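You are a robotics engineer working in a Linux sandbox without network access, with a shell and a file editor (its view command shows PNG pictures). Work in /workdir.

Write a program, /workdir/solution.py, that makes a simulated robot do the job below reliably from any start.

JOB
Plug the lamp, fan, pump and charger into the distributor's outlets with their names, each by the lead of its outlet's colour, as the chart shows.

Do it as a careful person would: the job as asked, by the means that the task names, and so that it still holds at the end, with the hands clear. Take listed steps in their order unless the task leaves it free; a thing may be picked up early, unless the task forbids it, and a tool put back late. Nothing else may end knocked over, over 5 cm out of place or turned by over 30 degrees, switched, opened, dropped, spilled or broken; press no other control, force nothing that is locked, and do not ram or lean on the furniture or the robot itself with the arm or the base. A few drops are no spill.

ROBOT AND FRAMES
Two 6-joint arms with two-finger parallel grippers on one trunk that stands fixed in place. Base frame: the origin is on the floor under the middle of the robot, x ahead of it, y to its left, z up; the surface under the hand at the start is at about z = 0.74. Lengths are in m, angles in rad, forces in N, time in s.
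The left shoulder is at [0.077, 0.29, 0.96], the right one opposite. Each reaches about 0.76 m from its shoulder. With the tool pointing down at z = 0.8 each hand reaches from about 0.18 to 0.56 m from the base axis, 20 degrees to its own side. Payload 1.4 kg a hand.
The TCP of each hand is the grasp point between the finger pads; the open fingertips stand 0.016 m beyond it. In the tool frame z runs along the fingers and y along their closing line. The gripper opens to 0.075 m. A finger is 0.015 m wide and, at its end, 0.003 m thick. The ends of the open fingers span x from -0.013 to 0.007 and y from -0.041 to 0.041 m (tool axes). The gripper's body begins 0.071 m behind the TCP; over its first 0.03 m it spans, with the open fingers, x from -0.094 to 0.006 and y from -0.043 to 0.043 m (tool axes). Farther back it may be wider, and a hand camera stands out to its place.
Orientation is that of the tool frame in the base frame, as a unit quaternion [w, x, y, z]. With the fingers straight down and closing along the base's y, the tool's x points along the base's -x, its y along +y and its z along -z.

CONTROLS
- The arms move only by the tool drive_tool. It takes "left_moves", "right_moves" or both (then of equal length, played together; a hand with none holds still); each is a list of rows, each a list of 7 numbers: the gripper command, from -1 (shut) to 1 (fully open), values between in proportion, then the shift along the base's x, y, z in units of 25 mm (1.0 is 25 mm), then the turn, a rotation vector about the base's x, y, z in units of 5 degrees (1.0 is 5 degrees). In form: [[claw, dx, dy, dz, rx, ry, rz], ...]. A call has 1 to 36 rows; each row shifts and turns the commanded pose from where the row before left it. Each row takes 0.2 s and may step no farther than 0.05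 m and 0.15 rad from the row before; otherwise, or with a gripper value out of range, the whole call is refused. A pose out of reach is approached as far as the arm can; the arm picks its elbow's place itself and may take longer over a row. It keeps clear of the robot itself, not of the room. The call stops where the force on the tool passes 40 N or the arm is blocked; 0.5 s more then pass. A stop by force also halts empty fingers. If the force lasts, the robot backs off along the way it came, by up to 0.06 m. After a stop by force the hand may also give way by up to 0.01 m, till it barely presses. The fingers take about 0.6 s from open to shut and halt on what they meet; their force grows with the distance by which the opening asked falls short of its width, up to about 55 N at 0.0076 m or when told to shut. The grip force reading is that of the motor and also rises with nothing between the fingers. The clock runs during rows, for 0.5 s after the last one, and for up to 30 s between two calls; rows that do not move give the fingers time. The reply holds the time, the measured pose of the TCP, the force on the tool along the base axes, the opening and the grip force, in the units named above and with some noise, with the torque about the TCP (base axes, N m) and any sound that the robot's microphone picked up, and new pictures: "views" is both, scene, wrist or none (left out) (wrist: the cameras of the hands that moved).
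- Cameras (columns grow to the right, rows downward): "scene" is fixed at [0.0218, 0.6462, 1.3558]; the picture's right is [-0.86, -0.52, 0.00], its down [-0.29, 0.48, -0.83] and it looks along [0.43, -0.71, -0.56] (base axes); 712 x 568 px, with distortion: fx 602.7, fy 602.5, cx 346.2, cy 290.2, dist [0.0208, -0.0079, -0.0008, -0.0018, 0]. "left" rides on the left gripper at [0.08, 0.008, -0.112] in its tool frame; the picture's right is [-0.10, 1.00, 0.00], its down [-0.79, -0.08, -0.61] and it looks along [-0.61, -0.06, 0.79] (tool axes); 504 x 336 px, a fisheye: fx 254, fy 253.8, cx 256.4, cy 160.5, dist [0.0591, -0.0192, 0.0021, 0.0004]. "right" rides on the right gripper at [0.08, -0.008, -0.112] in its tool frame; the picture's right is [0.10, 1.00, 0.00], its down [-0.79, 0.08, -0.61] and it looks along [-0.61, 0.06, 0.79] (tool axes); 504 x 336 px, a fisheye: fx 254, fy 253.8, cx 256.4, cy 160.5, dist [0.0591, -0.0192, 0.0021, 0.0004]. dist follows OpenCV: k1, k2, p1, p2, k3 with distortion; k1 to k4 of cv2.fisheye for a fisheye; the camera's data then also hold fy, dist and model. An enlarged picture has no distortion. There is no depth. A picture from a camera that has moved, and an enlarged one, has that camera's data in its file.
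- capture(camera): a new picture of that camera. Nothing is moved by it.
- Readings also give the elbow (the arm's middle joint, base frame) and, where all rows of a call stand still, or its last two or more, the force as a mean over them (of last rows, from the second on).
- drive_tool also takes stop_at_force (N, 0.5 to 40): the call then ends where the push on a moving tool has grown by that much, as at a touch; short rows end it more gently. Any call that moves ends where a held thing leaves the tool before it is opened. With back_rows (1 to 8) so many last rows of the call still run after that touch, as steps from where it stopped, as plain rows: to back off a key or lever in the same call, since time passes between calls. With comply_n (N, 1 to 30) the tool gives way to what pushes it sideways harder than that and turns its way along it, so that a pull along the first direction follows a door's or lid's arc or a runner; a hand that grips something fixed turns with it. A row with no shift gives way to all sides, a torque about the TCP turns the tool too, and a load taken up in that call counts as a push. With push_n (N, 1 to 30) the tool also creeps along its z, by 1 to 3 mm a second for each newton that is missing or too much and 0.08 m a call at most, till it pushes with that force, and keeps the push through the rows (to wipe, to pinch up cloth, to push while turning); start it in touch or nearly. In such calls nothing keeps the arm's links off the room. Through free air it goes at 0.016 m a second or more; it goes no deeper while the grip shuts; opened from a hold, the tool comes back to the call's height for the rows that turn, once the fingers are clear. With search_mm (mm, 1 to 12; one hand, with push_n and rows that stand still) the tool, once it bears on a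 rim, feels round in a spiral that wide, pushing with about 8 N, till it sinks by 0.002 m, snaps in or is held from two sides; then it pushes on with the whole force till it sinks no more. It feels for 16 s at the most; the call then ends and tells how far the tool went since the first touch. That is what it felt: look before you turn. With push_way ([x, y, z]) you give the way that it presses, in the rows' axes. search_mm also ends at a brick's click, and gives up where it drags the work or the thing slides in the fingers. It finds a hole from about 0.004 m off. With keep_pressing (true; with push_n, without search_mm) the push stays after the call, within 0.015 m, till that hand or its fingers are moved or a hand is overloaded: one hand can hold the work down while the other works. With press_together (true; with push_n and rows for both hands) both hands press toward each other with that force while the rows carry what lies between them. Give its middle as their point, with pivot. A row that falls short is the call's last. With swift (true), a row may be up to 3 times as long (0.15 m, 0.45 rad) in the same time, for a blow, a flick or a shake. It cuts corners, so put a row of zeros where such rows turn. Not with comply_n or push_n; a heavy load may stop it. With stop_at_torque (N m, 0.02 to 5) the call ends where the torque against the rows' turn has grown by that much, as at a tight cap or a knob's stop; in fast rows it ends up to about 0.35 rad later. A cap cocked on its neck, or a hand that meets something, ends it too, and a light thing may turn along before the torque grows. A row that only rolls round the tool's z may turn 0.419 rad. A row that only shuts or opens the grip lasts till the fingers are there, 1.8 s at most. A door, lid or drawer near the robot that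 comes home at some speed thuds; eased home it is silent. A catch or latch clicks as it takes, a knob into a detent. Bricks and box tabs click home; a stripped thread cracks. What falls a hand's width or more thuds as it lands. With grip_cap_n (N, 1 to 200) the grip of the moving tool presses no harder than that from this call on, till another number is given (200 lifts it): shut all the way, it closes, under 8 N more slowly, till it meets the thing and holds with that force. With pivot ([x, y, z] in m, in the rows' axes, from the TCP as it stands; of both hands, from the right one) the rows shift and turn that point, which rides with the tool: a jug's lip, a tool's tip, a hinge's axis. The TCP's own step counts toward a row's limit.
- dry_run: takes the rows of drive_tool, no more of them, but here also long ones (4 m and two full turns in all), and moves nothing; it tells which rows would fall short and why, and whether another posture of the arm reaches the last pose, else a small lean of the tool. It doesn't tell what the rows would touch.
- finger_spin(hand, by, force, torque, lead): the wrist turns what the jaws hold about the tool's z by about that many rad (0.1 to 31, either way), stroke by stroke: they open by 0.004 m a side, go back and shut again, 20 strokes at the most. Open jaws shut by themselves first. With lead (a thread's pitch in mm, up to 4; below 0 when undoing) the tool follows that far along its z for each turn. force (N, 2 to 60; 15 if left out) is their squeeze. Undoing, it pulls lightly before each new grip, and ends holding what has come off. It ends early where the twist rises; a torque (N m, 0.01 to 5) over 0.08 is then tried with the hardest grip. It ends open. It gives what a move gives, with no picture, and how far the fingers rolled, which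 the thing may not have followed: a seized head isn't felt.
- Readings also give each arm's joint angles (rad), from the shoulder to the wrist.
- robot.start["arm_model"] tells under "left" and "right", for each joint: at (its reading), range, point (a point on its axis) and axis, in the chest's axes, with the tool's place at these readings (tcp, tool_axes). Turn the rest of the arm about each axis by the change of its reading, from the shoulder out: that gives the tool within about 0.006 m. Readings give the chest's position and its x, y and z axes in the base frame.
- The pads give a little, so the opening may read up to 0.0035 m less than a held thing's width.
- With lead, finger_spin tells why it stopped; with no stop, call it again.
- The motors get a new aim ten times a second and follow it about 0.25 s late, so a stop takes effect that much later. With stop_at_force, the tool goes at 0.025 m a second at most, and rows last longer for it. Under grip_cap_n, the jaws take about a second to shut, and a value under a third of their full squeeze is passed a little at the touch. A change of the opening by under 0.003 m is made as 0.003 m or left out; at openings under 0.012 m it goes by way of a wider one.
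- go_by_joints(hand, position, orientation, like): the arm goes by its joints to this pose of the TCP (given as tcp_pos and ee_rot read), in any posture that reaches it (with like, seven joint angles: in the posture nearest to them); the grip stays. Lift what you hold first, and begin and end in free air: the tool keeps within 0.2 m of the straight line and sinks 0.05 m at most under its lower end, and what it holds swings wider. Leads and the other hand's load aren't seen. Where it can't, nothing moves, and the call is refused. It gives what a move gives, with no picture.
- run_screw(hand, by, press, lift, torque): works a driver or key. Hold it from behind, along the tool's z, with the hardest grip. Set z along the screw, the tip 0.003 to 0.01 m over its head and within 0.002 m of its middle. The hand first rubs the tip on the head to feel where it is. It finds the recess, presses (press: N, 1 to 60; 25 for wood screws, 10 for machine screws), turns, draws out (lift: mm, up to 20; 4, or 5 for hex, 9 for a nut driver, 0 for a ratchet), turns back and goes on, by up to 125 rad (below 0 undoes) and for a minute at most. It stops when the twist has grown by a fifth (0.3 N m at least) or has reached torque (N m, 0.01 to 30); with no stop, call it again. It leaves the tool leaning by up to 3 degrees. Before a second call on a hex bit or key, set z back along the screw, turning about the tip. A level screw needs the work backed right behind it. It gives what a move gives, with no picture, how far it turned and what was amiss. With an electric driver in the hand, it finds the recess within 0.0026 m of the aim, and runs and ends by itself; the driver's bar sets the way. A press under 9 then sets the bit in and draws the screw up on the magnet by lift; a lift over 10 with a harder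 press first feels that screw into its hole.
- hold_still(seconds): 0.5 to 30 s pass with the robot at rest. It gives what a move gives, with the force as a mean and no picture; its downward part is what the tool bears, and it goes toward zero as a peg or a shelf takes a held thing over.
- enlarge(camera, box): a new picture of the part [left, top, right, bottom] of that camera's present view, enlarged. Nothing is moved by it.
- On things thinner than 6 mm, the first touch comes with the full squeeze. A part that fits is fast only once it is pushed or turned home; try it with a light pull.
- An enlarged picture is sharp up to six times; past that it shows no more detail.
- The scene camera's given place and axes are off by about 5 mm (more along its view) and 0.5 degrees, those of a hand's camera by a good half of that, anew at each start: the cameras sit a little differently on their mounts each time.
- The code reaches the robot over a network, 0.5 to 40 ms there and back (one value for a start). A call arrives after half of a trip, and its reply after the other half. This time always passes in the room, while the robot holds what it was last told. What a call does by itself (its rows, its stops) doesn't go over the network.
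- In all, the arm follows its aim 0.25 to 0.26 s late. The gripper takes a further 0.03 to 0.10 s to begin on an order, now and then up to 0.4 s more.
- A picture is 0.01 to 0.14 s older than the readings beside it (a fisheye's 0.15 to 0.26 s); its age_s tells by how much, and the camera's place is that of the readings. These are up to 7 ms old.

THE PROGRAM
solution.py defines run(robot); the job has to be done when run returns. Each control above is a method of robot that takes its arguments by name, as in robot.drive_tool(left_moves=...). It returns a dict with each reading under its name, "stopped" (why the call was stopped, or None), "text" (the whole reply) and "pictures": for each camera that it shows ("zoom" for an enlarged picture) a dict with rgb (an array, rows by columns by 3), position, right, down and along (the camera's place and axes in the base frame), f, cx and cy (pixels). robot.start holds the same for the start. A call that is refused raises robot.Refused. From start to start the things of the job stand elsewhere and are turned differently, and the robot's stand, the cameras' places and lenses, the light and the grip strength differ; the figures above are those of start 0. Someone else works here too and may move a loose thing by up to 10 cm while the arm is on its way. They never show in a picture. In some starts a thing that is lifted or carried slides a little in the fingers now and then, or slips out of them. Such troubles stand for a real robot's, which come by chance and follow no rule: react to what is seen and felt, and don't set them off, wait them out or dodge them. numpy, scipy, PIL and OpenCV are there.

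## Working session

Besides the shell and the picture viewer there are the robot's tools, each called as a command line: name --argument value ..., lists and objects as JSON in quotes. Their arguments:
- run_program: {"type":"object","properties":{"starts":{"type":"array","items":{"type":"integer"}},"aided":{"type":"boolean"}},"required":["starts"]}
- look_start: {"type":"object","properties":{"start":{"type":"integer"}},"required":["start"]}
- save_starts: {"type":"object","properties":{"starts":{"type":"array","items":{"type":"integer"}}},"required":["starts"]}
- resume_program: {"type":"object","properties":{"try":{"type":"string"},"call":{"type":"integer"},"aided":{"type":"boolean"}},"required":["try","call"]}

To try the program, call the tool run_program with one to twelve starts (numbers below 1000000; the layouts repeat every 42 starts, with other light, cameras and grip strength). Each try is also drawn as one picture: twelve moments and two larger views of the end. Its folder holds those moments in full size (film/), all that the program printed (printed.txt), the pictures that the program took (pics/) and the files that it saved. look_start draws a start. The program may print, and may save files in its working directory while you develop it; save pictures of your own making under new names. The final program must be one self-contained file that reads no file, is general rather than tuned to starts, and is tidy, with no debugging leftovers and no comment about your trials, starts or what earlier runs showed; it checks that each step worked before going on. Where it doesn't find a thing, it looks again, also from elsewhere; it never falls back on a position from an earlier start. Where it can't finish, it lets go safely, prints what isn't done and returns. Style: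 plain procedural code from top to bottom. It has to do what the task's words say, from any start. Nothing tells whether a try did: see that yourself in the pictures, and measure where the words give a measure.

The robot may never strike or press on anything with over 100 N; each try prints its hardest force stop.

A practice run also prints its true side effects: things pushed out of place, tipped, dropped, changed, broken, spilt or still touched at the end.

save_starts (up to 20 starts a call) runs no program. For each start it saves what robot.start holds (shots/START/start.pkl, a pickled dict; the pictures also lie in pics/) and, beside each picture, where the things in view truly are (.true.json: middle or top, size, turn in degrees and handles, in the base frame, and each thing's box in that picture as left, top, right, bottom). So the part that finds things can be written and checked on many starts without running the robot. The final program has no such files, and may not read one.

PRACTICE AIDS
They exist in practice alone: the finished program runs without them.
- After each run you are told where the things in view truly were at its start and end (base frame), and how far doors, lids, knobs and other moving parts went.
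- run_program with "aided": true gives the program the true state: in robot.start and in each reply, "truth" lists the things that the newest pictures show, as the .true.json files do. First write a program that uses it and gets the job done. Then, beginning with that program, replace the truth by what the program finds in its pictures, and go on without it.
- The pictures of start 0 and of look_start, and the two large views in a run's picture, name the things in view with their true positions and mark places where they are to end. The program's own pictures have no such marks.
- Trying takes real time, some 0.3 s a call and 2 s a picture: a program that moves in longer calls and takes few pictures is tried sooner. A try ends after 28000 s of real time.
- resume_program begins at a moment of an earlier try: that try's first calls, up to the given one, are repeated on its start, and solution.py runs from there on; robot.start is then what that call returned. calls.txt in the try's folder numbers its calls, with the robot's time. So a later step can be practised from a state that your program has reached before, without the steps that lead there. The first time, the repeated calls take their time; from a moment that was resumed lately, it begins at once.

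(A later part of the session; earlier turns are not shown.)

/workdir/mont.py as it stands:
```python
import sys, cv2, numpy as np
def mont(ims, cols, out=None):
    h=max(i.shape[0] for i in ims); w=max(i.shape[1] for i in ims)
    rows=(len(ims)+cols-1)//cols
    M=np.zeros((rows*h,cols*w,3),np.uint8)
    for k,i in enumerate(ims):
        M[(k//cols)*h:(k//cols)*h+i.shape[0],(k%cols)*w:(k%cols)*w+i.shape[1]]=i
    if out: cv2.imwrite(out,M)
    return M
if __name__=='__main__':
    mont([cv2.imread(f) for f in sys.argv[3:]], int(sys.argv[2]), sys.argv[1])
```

View /workdir/v/a.png

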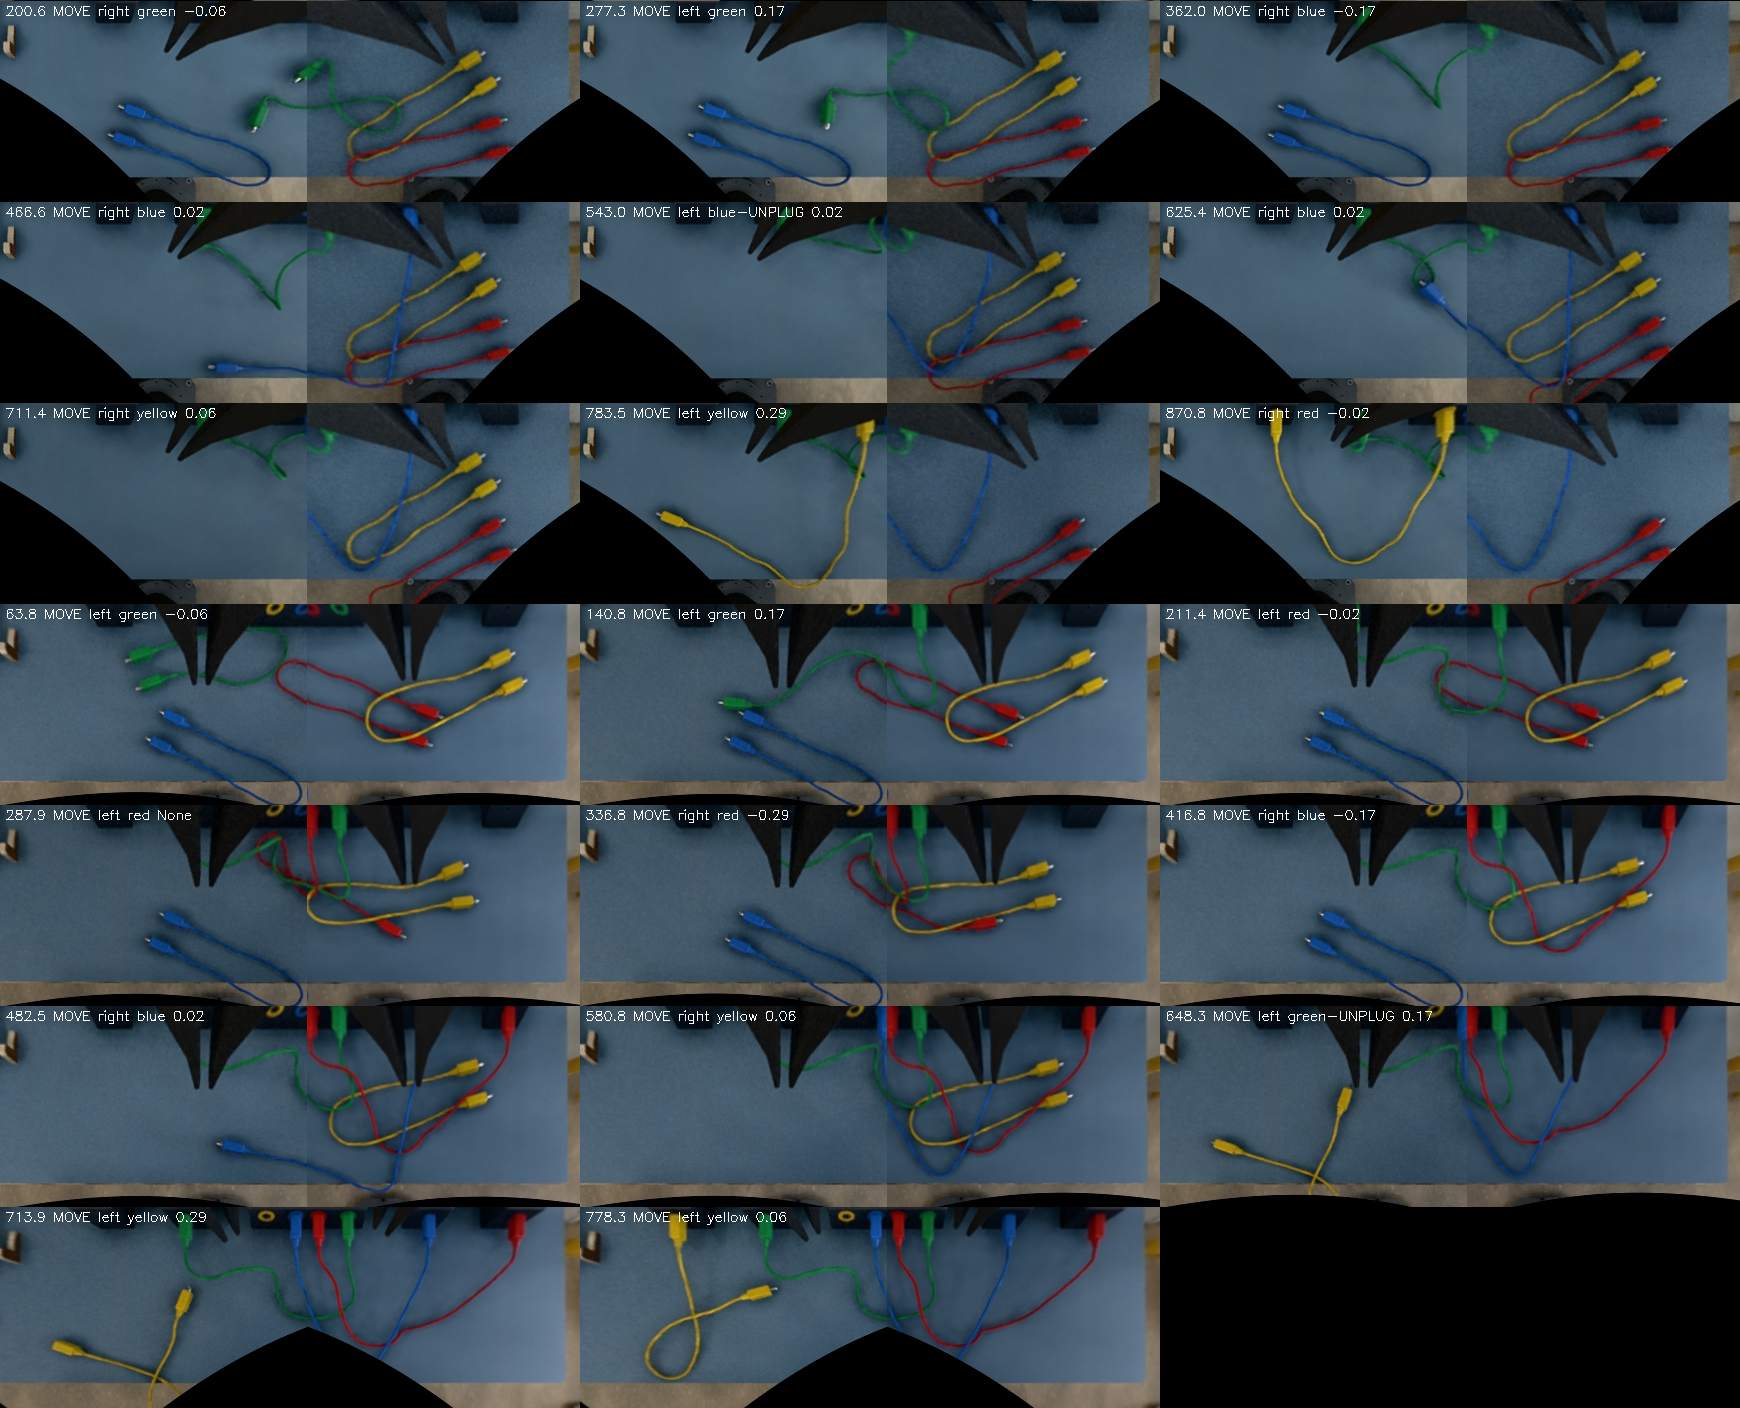

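```bash
cd /workdir && python3 - <<'EOF'
import cv2,numpy as np,glob
from mont import mont
c=cv2.imread('v/c.png')
fs=sorted(glob.glob('runs/034_start82/hoist_*.jpg')); print(fs)
ims=[cv2.imread(f) for f in fs if 570<int(f[-8:-4])<600]
top=np.concatenate([cv2.resize(i,(580,463)) for i in ims]+[np.zeros((463,580,3),np.uint8)]*(3-len(ims)),1)
cv2.imwrite('v/a.png',np.concatenate([top,c[402:804]],0))
EOF
ls runs/034_start82/pics | sed -n 1,3p; awk '$1>592 && $1<640' runs/034_start82/log.txt | grep -v "score\|locate" | cut -c1-160 | head -8
```

```text
['runs/034_start82/hoist_0585.jpg', 'runs/034_start82/hoist_0589.jpg', 'runs/034_start82/hoist_0642.jpg', 'runs/034_start82/hoist_0648.jpg']
000_left.json
000_left.png
000_right.json
 592.4    STOP right: stopped in row 15 (right hand): the force on the tool passed its limit at 93 N (the readings are from after the stop); the commanded pose 
 607.5 survey y(-0.061,-0.096,34,0.90,1.00) y(-0.108,-0.093,23,0.58,1.00)
 615.4 MOVE right yellow (-61.2,-96.0,6.5 h33.6 p-1.7) -> 0.06 style [0.0, 0.55, 0.0, -0.008] roll 0 cost 0.61
 618.9    close-up (-60.7,-95.5,7.0 h32.9 p0.0) fit 0.95 TRUE [0.423, -0.087, 0.747] yaw 123.0 tilt 90
 618.9    grip swept 0.0 opening 0.03 higher 0
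 625.1    close-up (-62.5,-96.6,8.6 h33.4 p-2.7) fit 0.77 TRUE [0.423, -0.087, 0.747] yaw 123.0 tilt 90
 625.1    grip swept 0.0 opening 0.03 higher 0
 633.1    down miss [ 1.7 -0.  -1.4]
```

View /workdir/v/a.png

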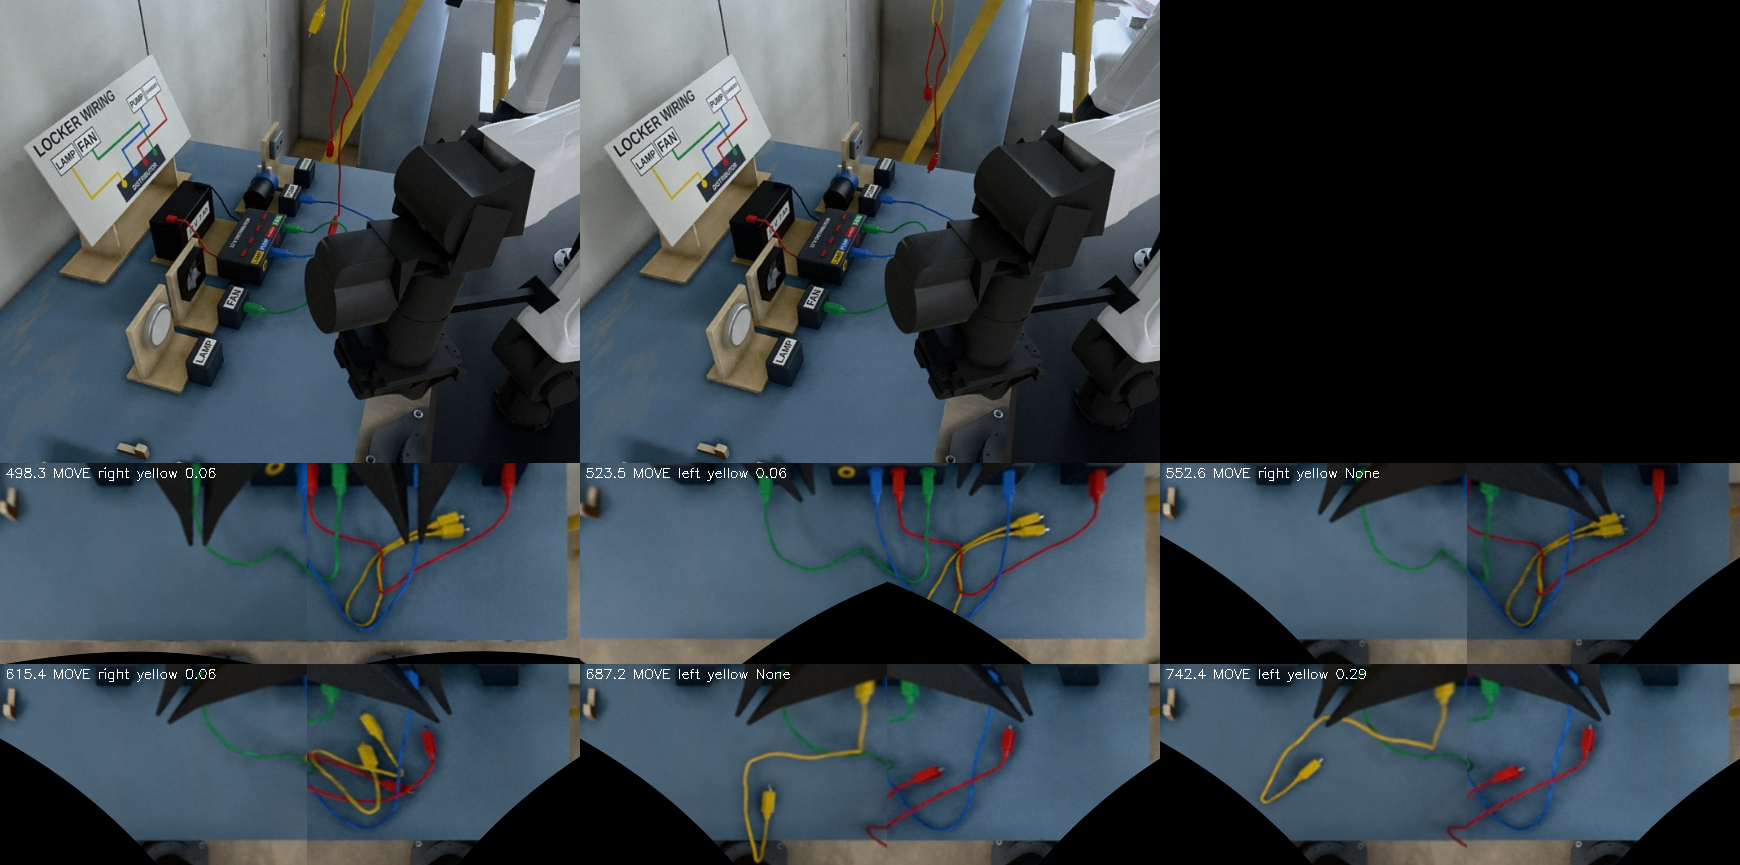

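```bash
cd /workdir && ls && wc -l src/*.py && cat build.sh && cat src/g_handle.py
```

```text
build.sh
cal1.pkl
cal1.py
cal2.pkl
cal2.py
cal3.py
dev.py
ed.py
exp22.py
exp_park.py
geo.py
held.pkl
layouts.pkl
lint.py
loc.py
m.sh
mont.py
old
pics
q.sh
runs
s.sh
shots
show.py
solution.py
src
src_v1
src_v2
src_v3
src_v4
src_v5
src_v6
src_v7
src_v8
start0
stats.py
t1.py
t10.py
t11.py
t12.py
t13.py
t14.py
t15.py
t16.py
t17.py
t18.py
t19.py
t2.py
t20.py
t21.py
t22.py
t23.py
t24.py
t25.py
t26.py
t27.py
t28.py
t29.py
t3.py
t30.py
t31.py
t32.py
t33.py
t34.py
t35.py
t36.py
t4.py
t5.py
t6.py
t7.py
t8.py
t9.py
top.py
v
   151 src/a_geometry.py
   356 src/b_arms.py
   179 src/c_locate.py
   363 src/core.py
   114 src/d_station.py
   303 src/e_plugs.py
    47 src/exp1.py
    36 src/exp2.py
    37 src/exp3.py
   299 src/f_plan.py
   289 src/g_handle.py
    78 src/h_main.py
    83 src/plug.py
    40 src/z_debug.py
  2375 total
#!/bin/bash
cd /workdir
if [ "$1" = final ]; then cat src/[a-h]_*.py | grep -v '^ *log(' > solution.py; else cat src/[a-h]_*.py src/z_debug.py > solution.py; fi
python3 -m pyflakes solution.py 2>/dev/null; python3 -c "import ast;ast.parse(open('solution.py').read())"; wc -l solution.py
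# ---------------------------------------------------------------- picking plugs up and laying them down

def around(pose, reach):
    return apply(pose, [[x, y, 0] for x in (-reach, reach) for y in (-reach, reach)])


def sight_loose(job, hand, plug):
    """Looks closely at a loose plug. Gives it as now seen (None if it is gone), the picture and the hand's error."""
    pose = plug["pose"]
    zoom, error = look(job, hand, around(pose, 0.036))
    found = find_cords(zoom, plug["colour"], pose) if "cord" in plug else find_plugs(job, zoom, plug["colour"], pose)
    seen = max((p for p in found if p["fit"] > 0.35), key=lambda p: p["fit"] - 20 * distance(p["pose"], pose), default=None)
    job["close_ups"] = [p for p in job["close_ups"] if distance(p["pose"], pose) > 0.012] + [seen] * bool(seen and "cord" not in seen)
    log(job, f"   close-up {brief(seen['pose']) + ' fit %.2f' % seen['fit'] if seen else None} {true_plug(job, plug)}")
    return seen, zoom, error


def choose_grip(job, move, plug, pic):
    """The grasp and opening that keep the fingers off other leads. A crowded or missed plug is taken higher up."""
    views, grips, style = [(pic, without(pic, [plug["pose"]]))], [], move["style"]
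    easy_opening = least_opening(style) + 0.009 - 0.014 * abs(style["roll"])
    for slide, opening, aside in itertools.product((0, -0.003, 0.004), (0.036, 0.03, 0.025, 0.021), (0, -0.003, 0.003)):
        tool = grasp_pose(plug["pose"], dict(style, along=style["along"] + slide))
        tool = shifted(tool, *(np.cross([0, 0, 1], plug["pose"][:3, 0]) * aside - tool[:3, 1] * job[move["hand"]]["middle"]))
        if opening - 2 * abs(aside) < least_opening(style) or collides(job, tool, opening, 0):
            continue
        xs = np.arange(-0.009, 0.0091, 0.0015) + style["along"] + slide
        swept = sum(clutter(views, plug["pose"], xs, side * np.arange(0.009, opening / 2 + side * aside + 0.005, 0.001))
                    * (opening / 2 + side * aside - 0.004) for side in (-1, 1))
        cost = swept + 0.03 * abs(slide) + 0.03 * abs(easy_opening - opening) + 0.05 * abs(aside)
        grips.append((cost, swept, opening, tool))
    if not grips:
        return None, None
    _, swept, opening, tool = min(grips, key=lambda grip: grip[0])
    higher = ((swept > 0.001) + len(misses_at(job, plug["colour"], plug["pose"])) // 2) % 2 and not (by_lead(style) or "cord" in plug)
    log(job, f"   grip swept {swept * 1e3:.1f} opening {opening} higher {higher}")
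    return shifted(tool, z=(grip_depth(style) - 0.002) * higher), opening


def close_on(job, hand, tool, error, up=(0, 0, 1)):
    """Lowers the open fingers to the tool pose and shuts them. Tells whether they got there."""
    if not settle(job, hand, reading_for(job, shifted(tool, *(0.018 * np.array(up))), error), 0.001):
        return False
    for share in (1, 0.8):
        miss = difference(reading_for(job, tool, error), read_pose(job, hand))
        if np.linalg.norm(miss[3:]) > 0.0035 and not glide(job, hand, nudged(job[hand]["command"], share * miss), 0.008, rest=1):
            return False
    log(job, f"   down miss {np.round(difference(reading_for(job, tool, error), read_pose(job, hand))[3:] * 1e3, 1)}")
    set_opening(job, hand, 0)
    drive(job, hand, [], rest=4)
    log(job, f"   shut {job['reply'][hand + '_grip_width']}")
    return True


def let_go(job, hand, opening=0.026, back=0.0, **options):
    """Opens the fingers a little and draws the hand up."""
    set_opening(job, hand, opening)
    drive(job, hand, [], rest=3)
    start = job[hand]["command"]
    rise = max(TABLE_Z + 0.11 - read_pose(job, hand)[2, 3], 0.03)
    glide(job, hand, start @ level_pose([-0.01, 0, -0.028], 0), 0.012, rest=0)
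    glide(job, hand, shifted(start, *(-back * job["bench"][0, :2]), rise), 0.025, **options)


def pick(job, move):
    """Takes the plug off the table. Gives its expected pose in the tool's axes, or None with the hand empty."""
    hand, plug = move["hand"], move["plug"]
    set_opening(job, hand, 0.03)
    if not travel(job, hand, shifted(grasp_pose(plug["pose"], move["style"]), z=HOVER), views="wrist"):
        return None
    for height in (0.03, None):
        seen, zoom, error = sight_loose(job, hand, plug)
        tool, opening = choose_grip(job, move, seen, zoom) if seen else (None, None)
        if tool is None or seen["pose"][:3, 0] @ plug["pose"][:3, 0] < 0.7 or posture(job, hand, tool) is None:
            glide(job, hand, shifted(job[hand]["command"], z=0.04), rest=0)
            return None
        plug = seen
        set_opening(job, hand, opening)
        if height:
            miss = difference(reading_for(job, shifted(tool, z=height), error), read_pose(job, hand))
            glide(job, hand, nudged(job[hand]["command"], miss), 0.015, views="wrist")
    job["close_ups"] = [p for p in job["close_ups"] if p is not plug]
    if close_on(job, hand, tool, error) and holds(job, hand, cord=not move["socket"]):
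        tool = true_pose(job, hand, error)
        over_the_boxes = 0.07 * ramp(plug["pose"][0, 3], -0.05, -0.02)
        glide(job, hand, shifted(job[hand]["command"], z=HOVER + 0.01 + over_the_boxes), 0.015, rest=0)
    if not holds(job, hand, cord=not move["socket"]):
        let_go(job, hand, opening)
        return None
    return inverse(tool) @ plug["pose"]


def lay_down(job, move, spot):
    """Lays the held plug on the table and lets go; with no spot, or none within reach, where it was taken."""
    hand = move["hand"]
    for place in ([] if spot is None else [spot]) + [move["plug"]["pose"]]:
        tool = grasp_pose(place, move["style"])
        if holds(job, hand, cord=True) and carry(job, move, place, shifted(tool, z=HOVER), views="wrist"):
            goal = reading_for(job, shifted(tool, z=0.002), look(job, hand)[1])
            glide(job, hand, nudged(job[hand]["command"], difference(goal, read_pose(job, hand))), 0.012)
            break
    let_go(job, hand, 0.03)


# ---------------------------------------------------------------- plugging in

def squared(held, middle):
    """The pose in the tool's axes that a plug takes between shut fingers."""
    along = held[:3, 0] * [1, 0, 1] / np.linalg.norm(held[[0, 2], 0])
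    return frame(np.array([along, [0, 1, 0], np.cross(along, [0, 1, 0])]).T, [held[0, 3], middle, held[2, 3]])


def note_cord_across(job, pic, socket):
    """Tells whether a lead that is plugged in lies across the socket's face, and if so marks its nearer end to be done again."""
    across = np.linspace(-0.008, 0.008, 17)
    face = np.array([[[-0.002, socket["y"] + y, SOCKET_Z + z] for y in across for z in across]])
    shares = sample(pic["maps"], project(pic, pic["camera"], face))[0].mean(0)
    ends = [s for s in job["sockets"] if shares[s["colour"]] > 0.12 and not open_sockets(job, s["colour"])]
    if ends:
        log(job, f"   ACROSS {np.round(shares, 2)}")
        min(ends, key=lambda end: abs(end["y"] - socket["y"]))["redo"] = True
    return bool(ends)


def sight_held(job, hand, socket, held, too_far):
    """Looks at the plug in the fingers, whose pin was last felt to be so much less far ahead than it looked.

    Gives the plug's pose in the tool's axes (None if it is not there), the picture and the hand's error.
    """
    plug = true_pose(job, hand, present_error(job, hand)) @ held
    zoom, error = look(job, hand, np.r_[around(plug, 0.028), [[0.02, socket["y"], TOP_Z]]])
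    tool = true_pose(job, hand, error)
    expected = tool @ squared(held, job[hand]["middle"])
    ray = sight_line(zoom, expected)
    pose, share = fit_held(zoom, socket["colour"], shifted(expected, *(-too_far * ray / ray[0])))
    log(job, f"   held {brief(pose)} share {share:.2f} change {np.round(difference(inverse(expected) @ pose, np.eye(4)) * [57, 57, 57, 1e3, 1e3, 1e3], 1)} {true_plug(job, dict(colour=socket['colour'], pose=pose))}")
    if share < 0.4 or colour_share(zoom, socket["colour"], pose) < 0.4:
        return None, zoom, error
    held = inverse(tool) @ pose
    job[hand]["middle"] = held[1, 3]
    return held, zoom, error


def advance(job, hand, aim, held):
    """How far the pin reads beyond where the aim puts it, along the socket."""
    pin = apply(held, [PIN_TIP, 0, 0])
    return job["bench"][0, :3] @ (apply(read_pose(job, hand), pin) - apply(aim, pin))


def press(job, hand, aim, slack, held, forces):
    """Pushes the pin along the socket with these forces in turn, the soft joints led so that the plug stays level."""
    arm = job[hand]
    level = shifted(aim, *(job["bench"][0, :3] * advance(job, hand, aim, held)))
    joints = solve_joints(arm, level, read_joints(job, hand))
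    give = joint_give(job, hand, joints, held)
    drive(job, hand, [nudged(forward(arm, joints + force * give)[0], slack) for force in forces], rest=1)
    arm["snapped"] |= "snap" in job["reply"]["text"]
    log(job, f"   press {max(forces)}->{forces[-1]} depth {advance(job, hand, aim, held) * 1e3:.1f} off {np.round(difference(read_pose(job, hand), aim) * [57, 57, 57, 1e3, 1e3, 1e3], 1)} F {job['reply'][hand + '_force']} snap {'snap' in job['reply']['text']}")
    return advance(job, hand, aim, held)


def push_home(job, hand, aim, slack, held, peaks):
    """Pushes harder each time until the plug snaps in, and eases off. Tells whether it snapped."""
    for peak in peaks:
        press(job, hand, aim, slack, held, [*np.linspace(12, peak, 4), peak, *np.linspace(peak - 5, 4, 4)])
        if job["reply"]["stopped"]:
            if advance(job, hand, aim, held) < -0.005:
                return False
            press(job, hand, aim, slack, held, [4, 8, 10, 6])
        if job[hand]["snapped"] or not holds(job, hand):
            break
    press(job, hand, aim, slack, held, [2, 0])
    return job[hand]["snapped"]


def enter(job, hand, socket, held, error, offset):
    """Brings the pin to the socket, feels whether it sinks in, and if so pushes it home.

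    Tells whether it is in and, if it met the socket's rim, how much later than expected.
    """
    arm = job[hand]
    arm["snapped"] = False
    if not settle(job, hand, reading_for(job, before(socket, held, -0.037, *offset), error), 0.001, 0.01):
        return False, 0
    error = look(job, hand, around(seated_pose(socket), 0.03))[1]
    slack = None
    for x in (-0.034, -0.031, -0.029, -0.026, -0.023):
        goal = reading_for(job, before(socket, held, x, *offset), error)
        if x > -0.028:
            glide(job, hand, shifted(arm["command"], *(job["bench"][0, :3] * 0.003)), rest=1)
        else:
            glide(job, hand, nudged(arm["command"], 0.8 * difference(goal, read_pose(job, hand))), rest=1)
            slack = difference(arm["command"], read_pose(job, hand))
        log(job, f"   near {x} miss {np.round(difference(read_pose(job, hand), goal) * [57, 57, 57, 1e3, 1e3, 1e3], 1)}")
    aim = reading_for(job, before(socket, held, -PIN_TIP, *offset), error)
    touch = press(job, hand, aim, slack, held, [1, 2])
    press(job, hand, aim, slack, held, [3.5, 5])
    depth = press(job, hand, aim, slack, held, [7, 9])
    if depth - touch < 0.0033 and not arm["snapped"]:
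        press(job, hand, aim, slack, held, [5, 2, 0])
        return False, np.clip(touch - 0.0015, -0.006, 0.008)
    return push_home(job, hand, aim, slack, held, (24, 28, 31)), 0


def insert(job, move, held):
    """Carries the plug to the socket and pushes it in. Tells whether it went in; if not, it is held clear or lost."""
    hand, socket = move["hand"], move["socket"]
    held = squared(held, job[hand]["middle"])
    above = before(socket, held, socket["stand_off"], z=0.05)
    if not carry(job, move, above @ held, above, rest=0):
        return False
    error, too_far = present_error(job, hand), 0
    for offset in ((0, 0), (0, 0), (0, 0.0025), (0, -0.0025), (0.002, 0.001), (-0.002, 0.001)):
        there = settle(job, hand, reading_for(job, before(socket, held, socket["stand_off"]), error), 0.01, 0.012)
        if not holds(job, hand):
            return False
        if not there:
            break
        held, zoom, error = sight_held(job, hand, socket, held, too_far)
        hidden = len(socket["failures"]) % 3 < 2 and note_cord_across(job, zoom, socket)
        if hidden or held is None or not can_insert(job, hand, socket, held):
            log(job, f"   CANNOT insert {held is None}")
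            break
        went_in, too_far = enter(job, hand, socket, held, error, offset)
        if went_in:
            return True
    glide(job, hand, shifted(job[hand]["command"], *(-0.03 * job["bench"][0, :3])), 0.012, rest=0)
    glide(job, hand, shifted(job[hand]["command"], z=0.05), rest=0)
    return False


def sight_socket(job, hand, socket):
    """Looks closely at a socket. Gives the pose of the plug that sits in it, or None, and the hand's error."""
    zoom, error = look(job, hand, around(seated_pose(socket), 0.03))
    fits = [fit_plug(zoom, socket["colour"], shifted(seated_pose(socket), x=out), [0.3, 0.02, 0.02, 0.003, 0.0004, 0.0004])
            for out in (0, -0.005)]
    pose, share = max(fits, key=lambda fit: fit[1])
    log(job, f"   socket {socket['y']} {brief(pose)} share {share:.2f} fill {colour_share(zoom, socket['colour'], pose):.2f} {true_plug(job, dict(colour=socket['colour'], pose=pose))}")
    if share < 0.45:
        pose = seated_pose(socket)
    return (pose if colour_share(zoom, socket["colour"], pose) > (0.5 if share >= 0.45 else 0.85) else None), error


def grip_seated(job, hand, socket, plug, held, error):
    """From above the socket, takes hold of the plug that sits in it. Tells whether it is held."""
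    tool, up = before(socket, held, plug[0, 3]), seated_pose(socket)[:3, 2]
    set_opening(job, hand, 0.026)
    settle(job, hand, reading_for(job, shifted(tool, *(0.04 * up)), error), 0.003)
    return close_on(job, hand, tool, error, up) and holds(job, hand)


def confirm(job, hand, socket, lean):
    """With the hand above the socket: notes whether its plug is in, and presses once more on one that stands out."""
    plug, error = sight_socket(job, hand, socket)
    if plug is not None and plug[0, 3] < -BODY_FRONT - 0.0009:
        log(job, "   REPRESS")
        held = squared(hold_for(lean), job[hand]["middle"])
        if grip_seated(job, hand, socket, plug, held, error):
            aim = read_pose(job, hand)
            push_home(job, hand, aim, difference(job[hand]["command"], aim), held, [24])
        let_go(job, hand, back=0.03, views="wrist")
        plug = sight_socket(job, hand, socket)[0]
    socket.update(done=plug is not None, redo=plug is not None and plug[0, 3] < -BODY_FRONT - 0.0023)


def hover(job, hand, socket, lean):
    set_opening(job, hand, 0.026)
    return travel(job, hand, before(socket, hold_for(lean), -0.046, z=0.065), views="wrist")


def unplug(job, move):
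    """Draws a seated plug straight out. Gives its pose in the tool's axes, or None with the hand empty."""
    hand, socket, lean = move["hand"], move["socket"], move["style"]["lean"]
    socket["redo"] = False
    if not hover(job, hand, socket, lean):
        return None
    held = squared(hold_for(lean), job[hand]["middle"])
    plug, error = sight_socket(job, hand, socket)
    socket["done"] = plug is not None
    if socket["done"] and grip_seated(job, hand, socket, plug, held, error):
        socket["done"] = False
        glide(job, hand, shifted(job[hand]["command"], *(-0.05 * job["bench"][0, :3])), 0.004, rest=0)
        glide(job, hand, shifted(job[hand]["command"], z=0.06), rest=0)
    if not holds(job, hand):
        let_go(job, hand, back=0.03)
        return None
    return held
```

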